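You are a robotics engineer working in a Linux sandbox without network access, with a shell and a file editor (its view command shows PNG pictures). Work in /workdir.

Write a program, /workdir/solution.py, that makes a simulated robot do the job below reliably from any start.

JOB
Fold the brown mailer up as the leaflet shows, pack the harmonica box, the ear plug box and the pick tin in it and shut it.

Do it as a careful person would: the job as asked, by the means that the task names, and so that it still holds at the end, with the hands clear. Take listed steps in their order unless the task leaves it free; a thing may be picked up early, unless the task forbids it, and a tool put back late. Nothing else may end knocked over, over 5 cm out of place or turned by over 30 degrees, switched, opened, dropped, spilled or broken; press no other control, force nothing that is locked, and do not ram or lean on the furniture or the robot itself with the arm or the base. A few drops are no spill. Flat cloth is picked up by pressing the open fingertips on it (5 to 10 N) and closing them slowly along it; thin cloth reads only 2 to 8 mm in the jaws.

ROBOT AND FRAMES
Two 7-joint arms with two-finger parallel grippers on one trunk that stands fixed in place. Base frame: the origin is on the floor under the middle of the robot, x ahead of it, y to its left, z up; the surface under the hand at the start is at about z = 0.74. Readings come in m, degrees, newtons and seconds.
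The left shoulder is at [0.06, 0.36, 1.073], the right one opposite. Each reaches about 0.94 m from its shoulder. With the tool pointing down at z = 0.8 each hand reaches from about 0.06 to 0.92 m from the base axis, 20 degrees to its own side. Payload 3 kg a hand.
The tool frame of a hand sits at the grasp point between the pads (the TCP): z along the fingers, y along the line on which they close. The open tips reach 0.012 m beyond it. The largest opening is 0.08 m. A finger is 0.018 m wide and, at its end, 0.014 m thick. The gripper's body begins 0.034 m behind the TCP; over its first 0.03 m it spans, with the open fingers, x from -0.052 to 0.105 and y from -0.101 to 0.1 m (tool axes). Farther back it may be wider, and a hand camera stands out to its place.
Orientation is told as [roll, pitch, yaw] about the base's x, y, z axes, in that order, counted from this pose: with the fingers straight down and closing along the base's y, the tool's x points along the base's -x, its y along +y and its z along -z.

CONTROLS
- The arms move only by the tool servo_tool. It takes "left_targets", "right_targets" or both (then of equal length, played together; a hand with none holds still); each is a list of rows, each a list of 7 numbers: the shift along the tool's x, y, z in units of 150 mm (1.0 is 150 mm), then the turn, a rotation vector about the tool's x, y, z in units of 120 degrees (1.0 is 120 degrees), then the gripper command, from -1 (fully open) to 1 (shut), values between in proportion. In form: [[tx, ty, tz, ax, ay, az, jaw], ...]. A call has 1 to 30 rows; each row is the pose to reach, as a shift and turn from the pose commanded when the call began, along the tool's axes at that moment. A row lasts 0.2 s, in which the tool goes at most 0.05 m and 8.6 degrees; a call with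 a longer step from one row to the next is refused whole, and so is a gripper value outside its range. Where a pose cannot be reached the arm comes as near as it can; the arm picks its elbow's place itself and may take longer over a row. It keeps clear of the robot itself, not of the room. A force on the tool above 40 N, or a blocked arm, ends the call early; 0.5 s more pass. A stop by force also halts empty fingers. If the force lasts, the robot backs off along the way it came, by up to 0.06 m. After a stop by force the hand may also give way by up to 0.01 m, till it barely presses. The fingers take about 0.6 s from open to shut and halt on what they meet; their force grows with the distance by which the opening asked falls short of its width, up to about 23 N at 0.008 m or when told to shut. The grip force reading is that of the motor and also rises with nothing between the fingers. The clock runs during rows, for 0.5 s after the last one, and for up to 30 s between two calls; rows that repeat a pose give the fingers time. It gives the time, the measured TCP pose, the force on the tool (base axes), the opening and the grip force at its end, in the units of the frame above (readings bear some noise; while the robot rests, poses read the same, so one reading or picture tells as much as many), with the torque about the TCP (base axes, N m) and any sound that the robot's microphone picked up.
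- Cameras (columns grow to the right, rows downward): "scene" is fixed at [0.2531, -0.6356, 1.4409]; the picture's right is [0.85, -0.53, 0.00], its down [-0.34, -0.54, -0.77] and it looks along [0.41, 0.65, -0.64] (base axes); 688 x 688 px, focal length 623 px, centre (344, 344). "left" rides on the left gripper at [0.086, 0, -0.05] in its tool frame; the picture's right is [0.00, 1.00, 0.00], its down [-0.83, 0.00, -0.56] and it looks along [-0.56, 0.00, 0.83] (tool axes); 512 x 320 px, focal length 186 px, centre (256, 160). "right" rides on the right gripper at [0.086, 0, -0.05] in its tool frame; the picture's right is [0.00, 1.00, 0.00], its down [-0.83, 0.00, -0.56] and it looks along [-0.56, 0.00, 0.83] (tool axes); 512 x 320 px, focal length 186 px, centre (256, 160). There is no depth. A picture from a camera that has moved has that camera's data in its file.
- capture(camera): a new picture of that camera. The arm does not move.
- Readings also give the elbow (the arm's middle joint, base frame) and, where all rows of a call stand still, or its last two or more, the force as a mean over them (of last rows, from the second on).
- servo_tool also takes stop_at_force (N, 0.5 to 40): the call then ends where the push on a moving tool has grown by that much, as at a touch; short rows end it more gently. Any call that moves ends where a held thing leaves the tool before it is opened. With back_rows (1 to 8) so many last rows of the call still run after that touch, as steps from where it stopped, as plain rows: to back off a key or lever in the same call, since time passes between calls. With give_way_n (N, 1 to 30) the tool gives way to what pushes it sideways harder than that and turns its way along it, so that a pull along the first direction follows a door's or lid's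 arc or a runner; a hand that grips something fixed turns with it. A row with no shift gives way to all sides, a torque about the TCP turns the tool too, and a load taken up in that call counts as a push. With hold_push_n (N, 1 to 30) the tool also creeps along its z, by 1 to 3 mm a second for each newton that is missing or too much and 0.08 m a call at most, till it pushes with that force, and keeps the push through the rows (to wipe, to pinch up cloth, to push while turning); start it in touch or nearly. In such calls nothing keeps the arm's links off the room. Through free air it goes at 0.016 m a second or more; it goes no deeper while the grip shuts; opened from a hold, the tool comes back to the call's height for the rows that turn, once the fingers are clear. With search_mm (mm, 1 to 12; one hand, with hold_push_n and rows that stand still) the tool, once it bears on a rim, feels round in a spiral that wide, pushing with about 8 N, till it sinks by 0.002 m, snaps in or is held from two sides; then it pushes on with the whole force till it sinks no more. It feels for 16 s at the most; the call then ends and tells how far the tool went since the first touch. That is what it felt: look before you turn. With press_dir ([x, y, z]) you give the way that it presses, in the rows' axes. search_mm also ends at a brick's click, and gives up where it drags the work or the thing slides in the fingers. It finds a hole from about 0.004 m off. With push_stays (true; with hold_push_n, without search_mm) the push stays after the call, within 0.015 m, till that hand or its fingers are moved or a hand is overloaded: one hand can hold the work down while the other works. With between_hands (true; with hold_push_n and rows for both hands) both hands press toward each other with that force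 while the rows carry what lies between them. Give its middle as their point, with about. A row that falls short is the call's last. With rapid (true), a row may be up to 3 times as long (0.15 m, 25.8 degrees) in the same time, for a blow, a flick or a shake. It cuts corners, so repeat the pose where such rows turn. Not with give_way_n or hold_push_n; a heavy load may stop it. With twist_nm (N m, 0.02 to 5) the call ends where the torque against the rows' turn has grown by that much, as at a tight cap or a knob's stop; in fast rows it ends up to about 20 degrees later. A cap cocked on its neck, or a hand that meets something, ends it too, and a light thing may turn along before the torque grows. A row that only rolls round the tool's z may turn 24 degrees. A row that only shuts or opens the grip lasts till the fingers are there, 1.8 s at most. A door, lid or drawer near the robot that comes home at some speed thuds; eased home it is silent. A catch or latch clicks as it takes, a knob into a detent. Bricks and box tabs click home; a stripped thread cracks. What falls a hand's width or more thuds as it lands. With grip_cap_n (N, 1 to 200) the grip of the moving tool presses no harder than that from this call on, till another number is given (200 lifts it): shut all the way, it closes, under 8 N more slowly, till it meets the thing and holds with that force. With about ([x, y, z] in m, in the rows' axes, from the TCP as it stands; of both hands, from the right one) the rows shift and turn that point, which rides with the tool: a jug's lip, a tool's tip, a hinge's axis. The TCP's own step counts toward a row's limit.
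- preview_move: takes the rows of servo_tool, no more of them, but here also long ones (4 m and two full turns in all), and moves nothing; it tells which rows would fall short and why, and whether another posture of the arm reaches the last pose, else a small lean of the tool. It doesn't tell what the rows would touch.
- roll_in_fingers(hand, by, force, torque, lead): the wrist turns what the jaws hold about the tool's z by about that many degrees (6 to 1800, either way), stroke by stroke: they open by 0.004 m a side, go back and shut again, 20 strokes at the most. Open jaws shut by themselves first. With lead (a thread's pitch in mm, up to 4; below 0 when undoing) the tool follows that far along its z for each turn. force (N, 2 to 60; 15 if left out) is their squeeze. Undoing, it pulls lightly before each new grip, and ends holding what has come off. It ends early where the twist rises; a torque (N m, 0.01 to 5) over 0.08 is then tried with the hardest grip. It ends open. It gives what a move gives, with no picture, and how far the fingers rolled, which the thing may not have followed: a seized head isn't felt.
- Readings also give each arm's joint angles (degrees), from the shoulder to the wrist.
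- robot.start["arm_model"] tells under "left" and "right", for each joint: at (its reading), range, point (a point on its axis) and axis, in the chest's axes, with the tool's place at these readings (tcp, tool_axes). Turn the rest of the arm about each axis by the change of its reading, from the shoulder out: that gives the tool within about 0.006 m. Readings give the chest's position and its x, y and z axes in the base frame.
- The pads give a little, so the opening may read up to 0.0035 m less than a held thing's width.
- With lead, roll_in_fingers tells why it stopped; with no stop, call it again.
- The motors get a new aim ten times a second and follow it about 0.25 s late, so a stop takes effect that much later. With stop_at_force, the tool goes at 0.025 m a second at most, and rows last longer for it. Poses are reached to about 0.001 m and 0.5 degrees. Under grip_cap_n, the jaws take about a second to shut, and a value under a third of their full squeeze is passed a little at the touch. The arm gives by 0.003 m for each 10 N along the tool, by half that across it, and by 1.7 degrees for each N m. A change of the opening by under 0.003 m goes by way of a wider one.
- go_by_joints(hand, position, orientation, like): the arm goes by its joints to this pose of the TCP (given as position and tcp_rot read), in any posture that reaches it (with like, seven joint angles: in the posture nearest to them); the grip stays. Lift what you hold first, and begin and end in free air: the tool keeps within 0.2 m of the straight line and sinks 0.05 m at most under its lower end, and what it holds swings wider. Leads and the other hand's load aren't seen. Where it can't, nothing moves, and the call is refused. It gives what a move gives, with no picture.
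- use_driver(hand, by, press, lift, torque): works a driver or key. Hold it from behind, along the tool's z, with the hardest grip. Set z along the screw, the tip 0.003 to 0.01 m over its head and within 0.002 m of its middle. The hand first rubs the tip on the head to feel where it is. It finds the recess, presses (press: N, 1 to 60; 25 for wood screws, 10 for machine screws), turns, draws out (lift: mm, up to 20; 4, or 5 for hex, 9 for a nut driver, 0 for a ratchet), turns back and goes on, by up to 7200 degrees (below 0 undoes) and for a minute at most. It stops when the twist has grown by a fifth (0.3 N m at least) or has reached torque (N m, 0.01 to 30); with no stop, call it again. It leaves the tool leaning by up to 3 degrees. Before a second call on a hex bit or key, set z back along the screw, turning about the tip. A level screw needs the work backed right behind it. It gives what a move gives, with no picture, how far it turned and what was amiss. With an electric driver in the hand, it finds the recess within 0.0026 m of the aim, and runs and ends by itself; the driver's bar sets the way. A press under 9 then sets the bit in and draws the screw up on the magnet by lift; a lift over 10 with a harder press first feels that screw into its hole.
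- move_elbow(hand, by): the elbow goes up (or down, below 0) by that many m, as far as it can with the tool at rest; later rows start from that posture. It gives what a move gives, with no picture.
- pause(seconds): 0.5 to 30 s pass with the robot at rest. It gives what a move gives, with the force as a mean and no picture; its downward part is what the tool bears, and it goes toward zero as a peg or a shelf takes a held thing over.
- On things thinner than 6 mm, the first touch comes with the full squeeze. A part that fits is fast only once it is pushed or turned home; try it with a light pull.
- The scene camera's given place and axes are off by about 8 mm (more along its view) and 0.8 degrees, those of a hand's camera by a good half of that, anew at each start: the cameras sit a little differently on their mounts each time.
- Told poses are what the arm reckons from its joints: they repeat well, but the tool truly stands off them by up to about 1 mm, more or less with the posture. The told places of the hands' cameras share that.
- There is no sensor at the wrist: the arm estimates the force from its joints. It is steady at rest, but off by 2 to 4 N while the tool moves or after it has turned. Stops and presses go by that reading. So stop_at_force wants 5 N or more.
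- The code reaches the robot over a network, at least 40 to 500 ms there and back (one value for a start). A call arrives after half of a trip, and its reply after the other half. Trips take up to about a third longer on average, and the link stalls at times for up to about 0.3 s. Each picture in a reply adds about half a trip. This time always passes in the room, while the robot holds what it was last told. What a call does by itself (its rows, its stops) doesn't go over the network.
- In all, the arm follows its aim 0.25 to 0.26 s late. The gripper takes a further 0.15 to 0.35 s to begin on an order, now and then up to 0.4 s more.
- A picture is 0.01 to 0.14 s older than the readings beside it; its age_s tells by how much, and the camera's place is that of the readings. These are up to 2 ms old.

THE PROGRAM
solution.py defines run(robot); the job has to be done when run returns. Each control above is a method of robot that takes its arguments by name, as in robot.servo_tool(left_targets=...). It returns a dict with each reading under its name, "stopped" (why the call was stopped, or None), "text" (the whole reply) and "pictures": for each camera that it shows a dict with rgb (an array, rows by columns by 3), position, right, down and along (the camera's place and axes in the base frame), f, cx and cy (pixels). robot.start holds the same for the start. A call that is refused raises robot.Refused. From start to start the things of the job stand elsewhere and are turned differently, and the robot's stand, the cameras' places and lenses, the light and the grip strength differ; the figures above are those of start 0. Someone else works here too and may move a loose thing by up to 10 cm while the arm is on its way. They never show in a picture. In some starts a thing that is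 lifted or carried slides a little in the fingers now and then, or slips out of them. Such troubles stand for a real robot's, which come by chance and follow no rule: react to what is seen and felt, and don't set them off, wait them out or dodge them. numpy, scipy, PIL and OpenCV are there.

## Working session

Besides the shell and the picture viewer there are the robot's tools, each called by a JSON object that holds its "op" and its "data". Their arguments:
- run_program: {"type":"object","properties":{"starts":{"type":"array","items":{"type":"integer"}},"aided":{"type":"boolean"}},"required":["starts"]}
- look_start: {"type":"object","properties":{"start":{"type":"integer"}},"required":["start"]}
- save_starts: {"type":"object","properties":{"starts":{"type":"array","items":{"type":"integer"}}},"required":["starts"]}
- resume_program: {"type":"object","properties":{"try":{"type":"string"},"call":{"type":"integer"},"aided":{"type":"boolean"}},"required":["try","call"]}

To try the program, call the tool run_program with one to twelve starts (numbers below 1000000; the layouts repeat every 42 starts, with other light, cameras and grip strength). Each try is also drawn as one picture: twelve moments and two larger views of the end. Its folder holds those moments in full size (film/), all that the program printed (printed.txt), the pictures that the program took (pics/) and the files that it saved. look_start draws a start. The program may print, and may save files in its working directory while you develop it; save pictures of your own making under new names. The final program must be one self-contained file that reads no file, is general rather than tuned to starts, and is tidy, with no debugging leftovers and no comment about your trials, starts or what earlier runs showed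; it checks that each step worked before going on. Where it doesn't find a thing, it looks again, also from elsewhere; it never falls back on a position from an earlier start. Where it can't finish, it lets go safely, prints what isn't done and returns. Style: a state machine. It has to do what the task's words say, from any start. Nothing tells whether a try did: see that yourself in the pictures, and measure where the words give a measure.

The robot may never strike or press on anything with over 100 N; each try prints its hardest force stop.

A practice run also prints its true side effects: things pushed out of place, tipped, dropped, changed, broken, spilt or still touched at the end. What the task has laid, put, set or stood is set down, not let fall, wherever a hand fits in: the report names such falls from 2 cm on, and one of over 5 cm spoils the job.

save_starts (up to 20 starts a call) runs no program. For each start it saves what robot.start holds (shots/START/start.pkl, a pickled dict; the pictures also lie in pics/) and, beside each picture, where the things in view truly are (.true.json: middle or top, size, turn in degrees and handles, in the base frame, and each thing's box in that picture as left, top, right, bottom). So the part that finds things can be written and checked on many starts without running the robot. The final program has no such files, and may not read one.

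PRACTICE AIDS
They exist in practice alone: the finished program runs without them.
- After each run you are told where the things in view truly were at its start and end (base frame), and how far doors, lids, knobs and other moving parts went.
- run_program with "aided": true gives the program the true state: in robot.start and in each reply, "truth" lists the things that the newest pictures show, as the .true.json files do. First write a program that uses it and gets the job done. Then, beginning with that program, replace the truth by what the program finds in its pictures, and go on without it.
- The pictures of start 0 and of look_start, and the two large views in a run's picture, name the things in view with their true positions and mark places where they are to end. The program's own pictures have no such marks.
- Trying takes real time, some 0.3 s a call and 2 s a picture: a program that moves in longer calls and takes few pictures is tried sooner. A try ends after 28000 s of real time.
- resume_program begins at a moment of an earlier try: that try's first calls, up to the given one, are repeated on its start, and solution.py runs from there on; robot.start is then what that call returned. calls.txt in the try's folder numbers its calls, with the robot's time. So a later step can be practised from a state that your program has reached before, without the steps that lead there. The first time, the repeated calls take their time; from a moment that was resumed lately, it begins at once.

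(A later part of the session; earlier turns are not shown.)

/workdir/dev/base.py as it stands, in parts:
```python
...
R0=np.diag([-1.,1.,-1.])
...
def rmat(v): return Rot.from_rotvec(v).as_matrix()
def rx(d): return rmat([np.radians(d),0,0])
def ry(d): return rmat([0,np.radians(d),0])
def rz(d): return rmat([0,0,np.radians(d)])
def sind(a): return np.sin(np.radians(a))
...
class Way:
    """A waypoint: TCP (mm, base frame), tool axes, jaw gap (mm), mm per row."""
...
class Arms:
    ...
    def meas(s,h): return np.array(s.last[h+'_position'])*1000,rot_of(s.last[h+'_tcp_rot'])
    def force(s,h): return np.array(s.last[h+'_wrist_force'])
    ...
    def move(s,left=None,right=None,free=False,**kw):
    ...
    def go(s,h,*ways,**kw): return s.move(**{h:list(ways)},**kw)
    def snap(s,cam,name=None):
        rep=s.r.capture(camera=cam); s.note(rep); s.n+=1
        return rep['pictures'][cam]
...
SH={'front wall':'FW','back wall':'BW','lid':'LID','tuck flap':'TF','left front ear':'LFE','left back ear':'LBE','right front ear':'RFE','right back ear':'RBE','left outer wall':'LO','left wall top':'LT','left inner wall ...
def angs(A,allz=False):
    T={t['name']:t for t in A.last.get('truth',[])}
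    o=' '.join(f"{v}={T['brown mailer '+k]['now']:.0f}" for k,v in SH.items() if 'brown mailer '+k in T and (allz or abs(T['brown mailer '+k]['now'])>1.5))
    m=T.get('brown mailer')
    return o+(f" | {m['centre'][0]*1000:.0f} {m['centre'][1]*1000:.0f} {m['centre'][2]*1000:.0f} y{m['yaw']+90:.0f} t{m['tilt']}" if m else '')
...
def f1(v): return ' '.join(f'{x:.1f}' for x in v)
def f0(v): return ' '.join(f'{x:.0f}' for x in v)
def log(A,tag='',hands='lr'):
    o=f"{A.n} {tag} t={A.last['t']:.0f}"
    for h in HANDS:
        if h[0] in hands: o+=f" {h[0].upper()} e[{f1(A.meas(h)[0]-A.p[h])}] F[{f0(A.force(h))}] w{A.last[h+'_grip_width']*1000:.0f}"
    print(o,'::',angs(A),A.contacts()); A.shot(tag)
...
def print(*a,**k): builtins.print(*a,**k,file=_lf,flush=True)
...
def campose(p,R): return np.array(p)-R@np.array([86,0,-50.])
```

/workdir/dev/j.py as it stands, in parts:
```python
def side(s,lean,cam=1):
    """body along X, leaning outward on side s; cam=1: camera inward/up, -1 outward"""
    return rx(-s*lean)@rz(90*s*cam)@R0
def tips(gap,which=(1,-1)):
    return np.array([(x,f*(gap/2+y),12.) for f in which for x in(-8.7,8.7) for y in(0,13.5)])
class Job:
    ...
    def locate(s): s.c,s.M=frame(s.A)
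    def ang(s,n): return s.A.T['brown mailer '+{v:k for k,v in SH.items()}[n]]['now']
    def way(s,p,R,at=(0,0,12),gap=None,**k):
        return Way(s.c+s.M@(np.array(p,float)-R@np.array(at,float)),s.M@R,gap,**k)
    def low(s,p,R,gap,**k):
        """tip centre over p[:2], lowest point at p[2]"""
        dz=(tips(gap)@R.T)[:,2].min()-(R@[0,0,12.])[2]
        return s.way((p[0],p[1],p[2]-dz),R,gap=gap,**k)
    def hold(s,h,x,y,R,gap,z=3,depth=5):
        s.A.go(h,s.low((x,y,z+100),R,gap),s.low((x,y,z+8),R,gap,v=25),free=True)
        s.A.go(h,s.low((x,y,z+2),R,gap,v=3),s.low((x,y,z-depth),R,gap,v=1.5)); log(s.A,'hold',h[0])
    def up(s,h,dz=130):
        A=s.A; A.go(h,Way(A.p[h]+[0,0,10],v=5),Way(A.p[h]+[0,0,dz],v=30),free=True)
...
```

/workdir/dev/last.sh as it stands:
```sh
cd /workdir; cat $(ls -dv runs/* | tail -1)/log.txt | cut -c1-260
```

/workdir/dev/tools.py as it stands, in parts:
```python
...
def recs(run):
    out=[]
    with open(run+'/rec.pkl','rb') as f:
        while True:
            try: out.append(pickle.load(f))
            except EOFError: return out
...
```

```bash
/workdir/dev/last.sh
```

```text
FW=-0 BW=-0 LID=-0 LFE=-0 LBE=0 RFE=-0 LO=-0 LT=0 LI=0 RO=-0 LW=0 | 610 136 741 y-1 t0
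4 down t=8 L e[0.5 -0.4 4.2] F[-4 -4 15] w80 ::  | 611 136 741 y-1 t0 
5 shut t=13 L e[0.2 -0.6 4.2] F[-4 -6 16] w72 ::  | 609 136 742 y0 t0 
6 roll t=17 L e[0.2 0.1 -0.1] F[-0 -5 5] w37 ::  | 604 136 741 y0 t0 
8 rel t=21 L e[-0.1 -0.2 -0.1] F[-0 -4 3] w80 ::  | 604 136 741 y0 t0 
11 hold t=28 L e[0.5 -0.2 4.8] F[-5 -4 17] w60 ::  | 604 136 741 y0 t0 
13 lift2 t=37 R e[0.1 0.3 0.3] F[2 -2 1] w0 ::  | 605 135 741 y0 t0 
14 over t=42 R e[-0.2 0.2 0.3] F[2 -2 0] w0 ::  | 605 135 741 y0 t0 
16 rel t=47 R e[-0.3 -0.1 0.1] F[3 -3 0] w0 ::  | 605 135 741 y0 t0 
20 hold t=58 R e[0.7 0.1 5.3] F[-2 -3 12] w55 ::  | 604 135 741 y0 t0 
NOTE 21 ['stopped in row 21 (left hand): the force on the tool passed its limit at 40 N (the readings are from after the stop); the commanded pose is now the measured one']
22 ear90 t=67 L e[-0.3 0.6 1.4] F[-6 3 10] w0 ::  | 618 134 742 y-5 t0 
23 ear135 t=69 L e[0.6 0.2 1.0] F[-1 5 8] w0 ::  | 620 117 742 y-3 t0 
24 rel t=72 L e[0.1 0.4 0.1] F[-5 0 3] w0 ::  | 621 118 742 y-3 t0 
27 down t=79 L e[0.8 0.7 4.2] F[-7 -2 14] w80 ::  | 621 118 742 y-3 t0 
28 shut t=85 L e[1.6 0.5 4.3] F[-3 -1 12] w72 ::  | 621 120 742 y-3 t0 
29 roll t=88 L e[2.1 -0.4 5.8] F[-0 -1 13] w68 :: LT=14 LI=26 | 623 120 742 y-3 t0 
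31 rel t=93 L e[0.5 0.5 0.1] F[-3 -2 5] w80 :: LI=6 | 622 115 742 y-3 t0 
33 hold t=97 R e[0.0 -0.0 5.3] F[1 -2 4] w55 :: LI=6 | 622 115 742 y-3 t0 
35 lift t=105 L e[0.4 0.2 0.6] F[-2 -1 4] w80 :: LT=12 LI=64 | 623 106 741 y-3 t0 
36 up t=110 L e[0.3 -0.2 0.4] F[-0 -2 2] w80 :: LO=78 LT=10 LI=86 | 623 107 742 y-3 t0 
37 over t=112 L e[0.1 -0.1 0.2] F[-2 -2 3] w80 :: LO=78 LT=10 LI=118 | 623 107 741 y-3 t0 
38 down t=116 L e[-0.1 0.5 0.5] F[-2 -1 3] w31 :: LO=81 LT=8 LI=146 | 623 107 742 y-2 t0 
39 g26 t=117 L e[0.3 0.0 0.6] F[-3 -2 2] w26 :: LO=82 LT=7 LI=152 | 623 107 742 y-2 t0 
40 g20 t=119 L e[0.0 -0.1 0.3] F[-4 -2 2] w19 :: LO=82 LT=11 LI=155 | 623 107 742 y-2 t0 
41 g16 t=121 L e[0.0 -0.1 0.5] F[-4 -2 3] w16 :: LO=82 LT=16 LI=154 | 623 107 742 y-2 t0 
42 g13 t=122 L e[0.1 -0.5 0.6] F[-4 -3 4] w13 :: LO=81 LT=19 LI=154 | 623 107 742 y-2 t0 
NOTE 43 ['stopped in row 2 (left hand): the held thing left the tool; the commanded pose is now the measured one']
43 g10 t=123 L e[0.0 0.0 0.0] F[-3 -2 4] w10 :: LO=82 LT=24 LI=154 | 623 107 742 y-3 t0 
44 pinch t=124 L e[0.0 -0.3 0.1] F[-2 -3 4] w6 :: LO=89 LT=26 LI=154 | 623 111 742 y-3 t0 
45 open t=126 L e[0.1 -0.1 0.3] F[-2 -2 4] w30 :: LO=75 LT=14 LI=145 | 623 110 742 y-3 t0 
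46 up t=128 L e[-0.1 0.2 -0.2] F[-0 -1 3] w30 :: LO=46 LT=10 LI=93 | 623 111 742 y-2 t0 
```

```bash
cd /workdir && python3 -c "
import sys; sys.path.insert(0,'dev')
from tools import *
for run,idx in (('runs/013_start7',[5,6,11,12,17,18,23,24,29,30,60,61,62]),('runs/014_start7',[4,5,6,27,28,29,42,43,44])):
    R=recs(run)
    for i in idx:
        n,k,r=R[i]; T={t['name']:t for t in r['truth']}
        print(i,k.get('grip_cap_n'),len(k.get('left_targets',[])),round(r['t']-R[i-1][2]['t'],1),r['left_grip_width'],r['left_grasp_force'],r['left_tcp_rot'],r['left_moment'],r['left_wrist_force'])
print(R[5][2]['text']); print(R[43][2]['text']); print(R[44][2]['truth'])
"

```

```text
5 12 2 5.8 0.0712 9.9 [1.8, 0.1, -91.1] [0.49, 0.45, 0.24] [-6.0, -3.2, 22.9]
6 None 4 1.6 0.0672 11.1 [-6.7, -0.2, -91.2] [0.34, -0.47, 0.22] [-3.6, -4.0, 16.1]
11 12 2 5.8 0.0656 9.9 [1.9, -0.1, -91.2] [0.14, 0.38, 0.4] [-7.0, -3.5, 20.5]
12 None 4 1.5 0.0632 11.2 [-6.6, -0.3, -91.2] [0.31, -0.55, 0.06] [-5.6, -4.4, 15.5]
17 12 2 5.8 0.072 10.5 [1.8, 0.1, -92.3] [0.56, 0.34, 0.27] [-8.2, -3.7, 21.9]
18 None 4 1.4 0.0668 10.0 [-6.6, -0.1, -92.3] [0.26, -0.45, 0.12] [-3.9, -3.3, 12.8]
23 8 2 5.8 0.0732 6.5 [1.8, 0.0, -92.1] [0.31, 0.25, 0.39] [-6.4, -3.7, 19.7]
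24 None 4 1.9 0.072 6.4 [-6.6, -0.1, -92.2] [0.27, -0.43, 0.22] [-3.7, -3.9, 11.6]
29 18 2 5.8 0.0648 13.5 [1.9, 0.1, -92.3] [0.29, 0.27, 0.12] [-12.3, -1.9, 22.5]
30 None 4 1.4 0.0332 0.0 [-7.4, -0.1, -92.1] [0.39, -0.14, 0.11] [0.1, -3.9, 11.5]
60 12 2 5.8 0.0656 10.4 [-2.0, -0.3, -2.0] [0.2, -0.05, -0.14] [-3.3, 2.3, 16.0]
61 None 4 2.0 0.0648 10.6 [7.1, -0.3, -2.0] [-0.2, -0.03, -0.11] [-2.7, 2.2, 14.0]
62 None 11 3.4 0.056 10.2 [39.6, -0.3, -1.9] [-0.14, 0.06, 0.09] [2.3, 1.6, 12.8]
4 None 6 1.8 0.08 0.0 [1.7, 0.1, -90.6] [0.46, 0.3, 0.41] [-4.0, -4.0, 15.4]
5 6 1 5.6 0.072 5.6 [1.8, 0.0, -90.6] [0.68, 0.31, 0.22] [-4.1, -5.9, 15.6]
6 None 15 3.7 0.0372 0.1 [-39.9, 0.0, -90.6] [0.43, -0.05, -0.09] [-0.3, -4.9, 4.8]
27 None 6 1.8 0.0796 0.1 [-1.7, 0.0, -3.0] [0.32, -0.16, 0.1] [-6.9, -1.8, 13.9]
28 6 1 5.6 0.0716 6.0 [-1.8, -0.1, -3.1] [0.16, -0.02, 0.03] [-3.0, -1.2, 12.5]
29 None 13 3.7 0.068 5.1 [33.5, -0.4, -2.9] [-0.28, 0.18, -0.08] [-0.5, -0.8, 13.4]
42 None 2 1.0 0.0132 1.6 [0.0, 0.1, -2.7] [0.3, -0.27, 0.08] [-4.3, -2.8, 3.6]
43 None 2 1.2 0.0096 2.4 [0.0, 0.1, -2.7] [0.23, -0.22, 0.03] [-3.1, -1.9, 4.4]
44 None 2 1.4 0.0056 15.1 [-0.2, 0.1, -2.7] [0.12, -0.2, 0.02] [-2.4, -3.3, 4.5]
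t: 13.1
left_position: [0.5224, 0.1669, 0.7537]
left_tcp_rot: [1.8, 0.0, -90.6]
left_wrist_force: [-4.1, -5.9, 15.6]
left_mean force: [-3.75, -5.8, 15.67]
left_moment: [0.68, 0.31, 0.22]
left_grip_width: 0.072
left_grasp_force: 5.6
left_joint angles: [6.9, 30.6, 12.1, 134.2, -25.7, 15.4, -48.7]
left_elbow: [0.287, 0.3149, 1.3038]
right_position: [0.4497, -0.2504, 1.05]
right_tcp_rot: [-0.3, 0.1, 0.0]
right_wrist_force: [-0.5, -1.2, 0.4]
right_mean force: [-1.22, -0.88, 0.56]
right_moment: [-0.06, 0.03, -0.07]
right_grip_width: 0.0
right_grasp_force: 19.2
right_joint angles: [9.7, -23.5, 5.9, 146.2, 2.5, 57.5, 13.6]
right_elbow: [0.0089, -0.3599, 1.396]
left joints allow a turn about the tool's z of: [190.0, -230.0]
chest position: [-0.0004, -0.0001, 1.0729]
chest axes: [[1.0, 0.0, 0.0003], [0.0, 1.0, 0.0], [-0.0003, 0.0, 1.0]]
t: 122.8
left_position: [0.6268, 0.199, 0.7868]
left_tcp_rot: [0.0, 0.1, -2.7]
left_wrist_force: [-3.1, -1.9, 4.4]
left_moment: [0.23, -0.22, 0.03]
left_grip_width: 0.0096
left_grasp_force: 2.4
left_joint angles: [12.7, 33.7, 3.0, 117.4, -3.3, 29.1, 15.4]
left_elbow: [0.297, 0.3021, 1.2901]
right_position: [0.6149, -0.0344, 0.7579]
right_tcp_rot: [0.0, -22.0, 86.9]
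right_wrist_force: [1.1, -1.7, 0.7]
right_moment: [0.01, 0.04, -0.23]
right_grip_width: 0.0548
right_grasp_force: 0.0
right_joint angles: [8.5, 45.0, 21.0, 110.6, 17.3, 17.3, -80.6]
right_elbow: [0.3309, -0.2899, 1.2421]
left joints allow a turn about the tool's z of: [260.0, -140.0]
chest position: [-0.0001, -0.0001, 1.0729]
chest axes: [[1.0, 0.0, 0.0], [0.0, 1.0, 0.0], [0.0, 0.0, 1.0]]
stops so far: 1, the hardest at 40 N
stopped in row 2 (left hand): the held thing left the tool; the commanded pose is now the measured one
[{'name': 'brown mailer', 'centre': [0.623, 0.111, 0.742], 'size': [0.176, 0.098, 0.003], 'yaw': -93.0, 'tilt': 0, 'foot_top_z': [0.74, 0.743]}, {'name': 'harmonica box', 'centre': [0.559, -0.185, 0.751], 'size': [0.106, 0.032, 0.022], 'yaw': -11.0, 'tilt': 0, 'foot_top_z': [0.74, 0.762]}, {'name': 'brown mailer inside', 'top': [0.627, 0.111, 0.743], 'size': [0.132, 0.071], 'yaw': -93.0}, {'name': 'ear plug box', 'centre': [0.47, -0.102, 0.749], 'size': [0.068, 0.048, 0.018], 'yaw': 80.0, 'tilt': 0, 'foot_top_z': [0.74, 0.758]}, {'name': 'pick tin', 'centre': [0.672, -0.17, 0.748], 'size': [0.061, 0.037, 0.017], 'yaw': -82.0, 'tilt': 0, 'foot_top_z': [0.74, 0.757]}, {'name': 'brown mailer left inner wall', 'centre': [0.627, 0.197, 0.785], 'handles': [[0.627, 0.197, 0.757]], 'moves': 'turns', 'axis': [1.0, -0.04, 0.0], 'pivot': [0.627, 0.198, 0.821], 'now': 154.3, 'shut_open': [90.0, 0.0]}, {'name': 'brown mailer left outer wall', 'centre': [0.627, 0.2, 0.778], 'moves': 'turns', 'axis': [1.0, -0.04, 0.0], 'pivot': [0.627, 0.199, 0.742], 'now': 88.8, 'shut_open': [90.0, 0.0]}, {'name': 'brown mailer right wall top', 'centre': [0.616, -0.054, 0.742], 'moves': 'turns', 'axis': [-1.0, 0.04, 0.0], 'pivot': [0.616, -0.05, 0.741], 'now': 0.4, 'shut_open': [90.0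, 0.0]}, {'name': 'brown mailer right outer wall', 'centre': [0.618, -0.014, 0.741], 'moves': 'turns', 'axis': [-1.0, 0.04, 0.0], 'pivot': [0.619, 0.023, 0.741], 'now': 0.0, 'shut_open': [90.0, 0.0]}, {'name': 'brown mailer left wall top', 'centre': [0.627, 0.199, 0.818], 'moves': 'turns', 'axis': [1.0, -0.04, 0.0], 'pivot': [0.627, 0.201, 0.815], 'now': 25.6, 'shut_open': [90.0, 0.0]}, {'name': 'brown mailer right inner wall', 'centre': [0.614, -0.092, 0.742], 'handles': [[0.613, -0.121, 0.742]], 'moves': 'turns', 'axis': [-1.0, 0.04, 0.0], 'pivot': [0.616, -0.057, 0.742], 'now': -0.0, 'shut_open': [90.0, 0.0]}, {'name': 'brown mailer right front ear', 'centre': [0.535, 0.008, 0.742], 'handles': [[0.538, -0.007, 0.742]], 'moves': 'turns', 'axis': [-1.0, 0.04, 0.0], 'pivot': [0.533, 0.03, 0.742], 'now': 1.3, 'shut_open': [90.0, 0.0]}, {'name': 'brown mailer right back ear', 'centre': [0.702, 0.001, 0.742], 'handles': [[0.698, -0.014, 0.742]], 'moves': 'turns', 'axis': [-1.0, 0.04, 0.0], 'pivot': [0.706, 0.022, 0.741], 'now': 1.3, 'shut_open': [90.0, 0.0]}, {'name': 'brown mailer left back ear', 'centre': [0.712, 0.214, 0.742], 'handles': [[0.709, 0.229, 0.742]], 'moves': 'turns', 'axis': [1.0, -0.04, 0.0], 'pivot': [0.713, 0.192, 0.742], 'now': 0.0, 'shut_open': [90.0, 0.0]}, {'name': 'brown mailer left front ear', 'centre': [0.544, 0.221, 0.742], 'handles': [[0.548, 0.236, 0.742]], 'moves': 'turns', 'axis': [1.0, -0.04, 0.0], 'pivot': [0.541, 0.2, 0.742], 'now': 0.0, 'shut_open': [90.0, 0.0]}, {'name': 'brown mailer back wall', 'centre': [0.709, 0.107, 0.742], 'moves': 'turns', 'axis': [-0.04, -1.0, 0.0], 'pivot': [0.672, 0.109, 0.742], 'now': -0.0, 'shut_open': [90.0, 0.0]}]
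```

```bash
cd /workdir
cat > dev/e7.py <<'EOF'
PIV={'FW':(-49,0),'BW':(49,0),'LID':(122.1,0),'TF':(216.6,0),'LO':(0,88.2),'LT':(0,161.3),'LI':(0,168.1),'RO':(0,-88.2),'RT':(0,-161.3),'RI':(0,-168.1)}
def frame(A):
    T={t['name']:t for t in A.last['truth']}; P=[];Q=[]
    for k,v in SH.items():
        t=T.get('brown mailer '+k)
        if t and v in PIV and t['pivot'][2]<.7435: P.append(complex(*PIV[v])); Q.append(complex(*t['pivot'][:2])*1000)
    if len(P)<3:
        c=np.array(A.T['brown mailer']['centre'])*1000; c[2]=740
        return c,rz(A.T['brown mailer']['yaw']+90)
    P,Q=np.array(P),np.array(Q); r=((Q-Q.mean())*(P-P.mean()).conj()).sum(); r/=abs(r); c=Q.mean()-r*P.mean()
    return np.array([c.real,c.imag,740]),rz(np.degrees(np.angle(r)))
def run(robot,shot=None):
    J=Job(robot); A=J.A; s=J
    Rd=ry(30)@R0
    A.move(right=[Way([450,-250,1050],R0,0)],left=[Way(campose(J.c+J.M@[-30,0,200],Rd),Rd)],free=True)
    A.snap('left'); print(angs(A,True)); J.locate(); h='left'
    P0=np.array([450,330,740.])
    for nm,R,g in [(f'x{t}',rx(-t)@R0,80) for t in (0,5,15,30,42)]+[(f'y{t}',side(1,t),0) for t in (0,15,30,45,60)]:
        z=-(tips(g)@R.T)[:,2].min(); e=[]
        A.go(h,Way(P0+[0,0,z+30],R,g),Way(P0+[0,0,z+5],v=12),free=True)
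        for d in (4,5,4.3,4.8):
            A.go(h,Way(P0+[0,0,z-d],v=1.5)); p,Rm=A.meas(h); e.append(p[2]+(tips(g)@Rm.T)[:,2].min()-740)
        print(nm,f1(e),f0(A.force(h))); A.go(h,Way(P0+[0,0,z+40],v=15),free=True)
    c0,M0=J.c,J.M
    def pinch(m=5,cap=6,depth=4,t0=-1.7,dt=.3):
        u=np.array([-1.,0,0]); ax=np.cross(u,[0,0,1]); Rv=rz(-90)@R0; sg=np.sign(Rv[:,1]@u)
        R=lambda t:rmat(ax*np.radians(t))@Rv
        P=np.array([-49,30,0])+u*(74+m-91)
        W=lambda z,t,g,d=0,**k:s.way(P+u*d+[0,0,z],R(t),at=(0,-sg*(g/2+11),12),**k)
        A.go(h,W(30,t0,80,gap=80),W(11,t0,80,v=25),free=True)
        A.go(h,W(5,t0,80,v=3),W(3-depth,t0,80,v=1.5))
        A.go(h,Way(gap=0,rows=1),grip_cap_n=cap); g=A.last[h+'_grip_width']*1000; x=frame(A)[0][0]-J.c[0]
        A.go(h,*[W(3-depth-np.interp(t,[t0,2],[0,1.5]),t,g,(80-g)/2) for t in (*np.arange(t0+dt,2,dt),2,4,6,9)])
        print(f'  g={g:.1f} dx={x:.1f} -> g={A.last[h+"_grip_width"]*1000:.1f} dx={frame(A)[0][0]-J.c[0]:.1f} FW={J.ang("FW")}')
        A.go(h,Way(gap=80),grip_cap_n=200)
        A.go(h,W(10,9,g,8,v=4),W(25,0,g,15,gap=80,v=8),free=True); s.locate()
        if np.linalg.norm(J.c-c0)>10:
            J.hold(h,0,0,Rv,80,depth=4); J.c,J.M=c0,M0; A.go(h,J.low((0,0,-1),Rv,80,v=5)); log(A,'drag','l'); J.up(h,20); J.locate()
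    for kw in (dict(),dict(m=9),dict(m=2),dict(cap=8),dict(cap=8,m=9),dict(cap=8,m=2),dict(cap=4),dict(t0=-1.2),dict(t0=-.7),dict(t0=-.7,m=9),dict(t0=-2.5),dict(depth=3),dict(depth=5),dict(dt=1)):
        print(kw,end=''); pinch(**kw)
    A.go('left',s.way((0,45,150),rz(-90)@R0))
    RH=ry(15)@rz(-179)@R0
    def two(R,at,d=3,k=.3,z=-1,v=2):
        L=lambda x,z,**kw:s.way((x,-30,z),R,at=at,gap=0,**kw)
        A.go('right',L(-131,30),L(-131,6,v=15),free=True)
        A.go('right',L(-131,z,v=1.5),L(-123+d,z,v=v),L(-123+d+13*k,13,v=v))
        print(f' FW={J.ang("FW")} dx={frame(A)[0][0]-J.c[0]:.1f}',f0(A.force('right')),f0(A.force('left')))
        A.go('right',L(-135,20,v=8),free=True); J.locate()
        if np.linalg.norm(J.c-c0)>6:
            J.up('left',15); J.locate(); J.hold('left',20,-30,RH,70); J.c,J.M=c0,M0; A.go(h,J.low((20,-30,-2),RH,70,v=5)); J.locate()
    s.hold('left',20,-30,RH,70); J.locate()
    A.go('right',s.way((-140,-30,120),R0))
    for t in (-10,-3,0,4,10):
        for kw in (dict(),dict(d=1),dict(d=-1,k=1),dict(d=5,k=.5)):
            print('xface',t,kw,end=''); two(ry(t)@R0,(-8.7,0,12+max(0,-17.5*sind(t))),**kw)
EOF
cat dev/base.py dev/j.py dev/e7.py > solution.py
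```

```text
(no output)
```

{"op": "run_program", "data": {"starts": [7], "aided": true}}

```text
start 7: the program ran to its end; ended at 610 s after 344 calls; force stops 28, the hardest at 47 N; side effects: none; picture: runs/015_start7/film.png
truly, at the start (base frame, m): brown mailer middle [0.61, 0.136, 0.741], turned -91.0 degrees; harmonica box middle [0.559, -0.185, 0.751], turned -11.0 degrees; brown mailer inside top [0.614, 0.136, 0.743], turned -91.0 degrees; ear plug box middle [0.47, -0.102, 0.749], turned 80.0 degrees; pick tin middle [0.672, -0.17, 0.748], turned -82.0 degrees; brown mailer left front ear middle [0.527, 0.243, 0.741], turned to -0.0 degrees (shut 90.0, open 0.0); folded blue baby shirt middle [0.595, -0.345, 0.77], turned -89.0 degrees; brown mailer left outer wall middle [0.612, 0.261, 0.741], turned to -0.0 degrees (shut 90.0, open 0.0); brown mailer front wall middle [0.525, 0.137, 0.741], turned to -0.0 degrees (shut 90.0, open 0.0); brown mailer left wall top middle [0.612, 0.301, 0.741], turned to 0.0 degrees (shut 90.0, open 0.0); folded grey baby shirt middle [0.603, -0.342, 0.75], turned -91.0 degrees; mailer leaflet middle [0.825, -0.285, 0.873], turned -89.0 degrees; brown mailer left inner wall middle [0.612, 0.34, 0.741], turned to 0.0 degrees (shut 90.0, open 0.0); brown mailer left back ear middle [0.695, 0.242, 0.741], turned to 0.0 degrees (shut 90.0, open 0.0); brown mailer back wall middle [0.696, 0.135, 0.741], turned to -0.0 degrees (shut 90.0, open 0.0); brown mailer right inner wall middle [0.609, -0.068, 0.741], turned to 0.0 degrees (shut 90.0, open 0.0)
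truly, at the end (base frame, m): brown mailer middle [0.662, 0.148, 0.742], turned -100.0 degrees; harmonica box middle [0.559, -0.185, 0.751], turned -11.0 degrees; brown mailer inside top [0.666, 0.148, 0.743], turned -100.0 degrees; ear plug box middle [0.47, -0.102, 0.749], turned 80.0 degrees; pick tin middle [0.672, -0.17, 0.748], turned -82.0 degrees; brown mailer front wall middle [0.578, 0.163, 0.742], turned to -0.1 degrees (shut 90.0, open 0.0); brown mailer right front ear middle [0.562, 0.057, 0.742], turned to 0.2 degrees (shut 90.0, open 0.0); brown mailer left front ear middle [0.597, 0.267, 0.742], turned to 0.1 degrees (shut 90.0, open 0.0); brown mailer left outer wall middle [0.683, 0.272, 0.742], turned to -0.0 degrees (shut 90.0, open 0.0); brown mailer right outer wall middle [0.641, 0.025, 0.742], turned to 0.0 degrees (shut 90.0, open 0.0); brown mailer left wall top middle [0.689, 0.311, 0.742], turned to 0.0 degrees (shut 90.0, open 0.0); brown mailer right wall top middle [0.635, -0.014, 0.742], turned to 0.0 degrees (shut 90.0, open 0.0); brown mailer right inner wall middle [0.628, -0.053, 0.742], turned to 0.0 degrees (shut 90.0, open 0.0); brown mailer left inner wall middle [0.696, 0.349, 0.742], turned to 0.0 degrees (shut 90.0, open 0.0); brown mailer back wall middle [0.747, 0.134, 0.741], turned to 0.1 degrees (shut 90.0, open 0.0); brown mailer left back ear middle [0.762, 0.239, 0.742], turned to 0.0 degrees (shut 90.0, open 0.0)
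truly, parts that move: brown mailer left front ear turns from 90 (shut) to 0 (open) degrees: -0 at the start, -0 to 0.1 on the way, 0.1 at the end; brown mailer left outer wall turns from 90 (shut) to 0 (open) degrees: -0 at the start, -0 to -0 on the way, -0 at the end; brown mailer front wall turns from 90 (shut) to 0 (open) degrees: -0 at the start, -0.2 to 1.7 on the way, -0.1 at the end; brown mailer left wall top turns from 90 (shut) to 0 (open) degrees: 0 at the start, 0 to 0 on the way, 0 at the end; brown mailer left inner wall turns from 90 (shut) to 0 (open) degrees: 0 at the start, 0 to 0.1 on the way, 0 at the end; brown mailer left back ear turns from 90 (shut) to 0 (open) degrees: 0 at the start, 0 to 0 on the way, 0 at the end; brown mailer back wall turns from 90 (shut) to 0 (open) degrees: -0 at the start, -0 to 2.1 on the way, 0.1 at the end; brown mailer right inner wall turns from 90 (shut) to 0 (open) degrees: 0 at the start, 0 to 0 on the way, 0 at the end
```

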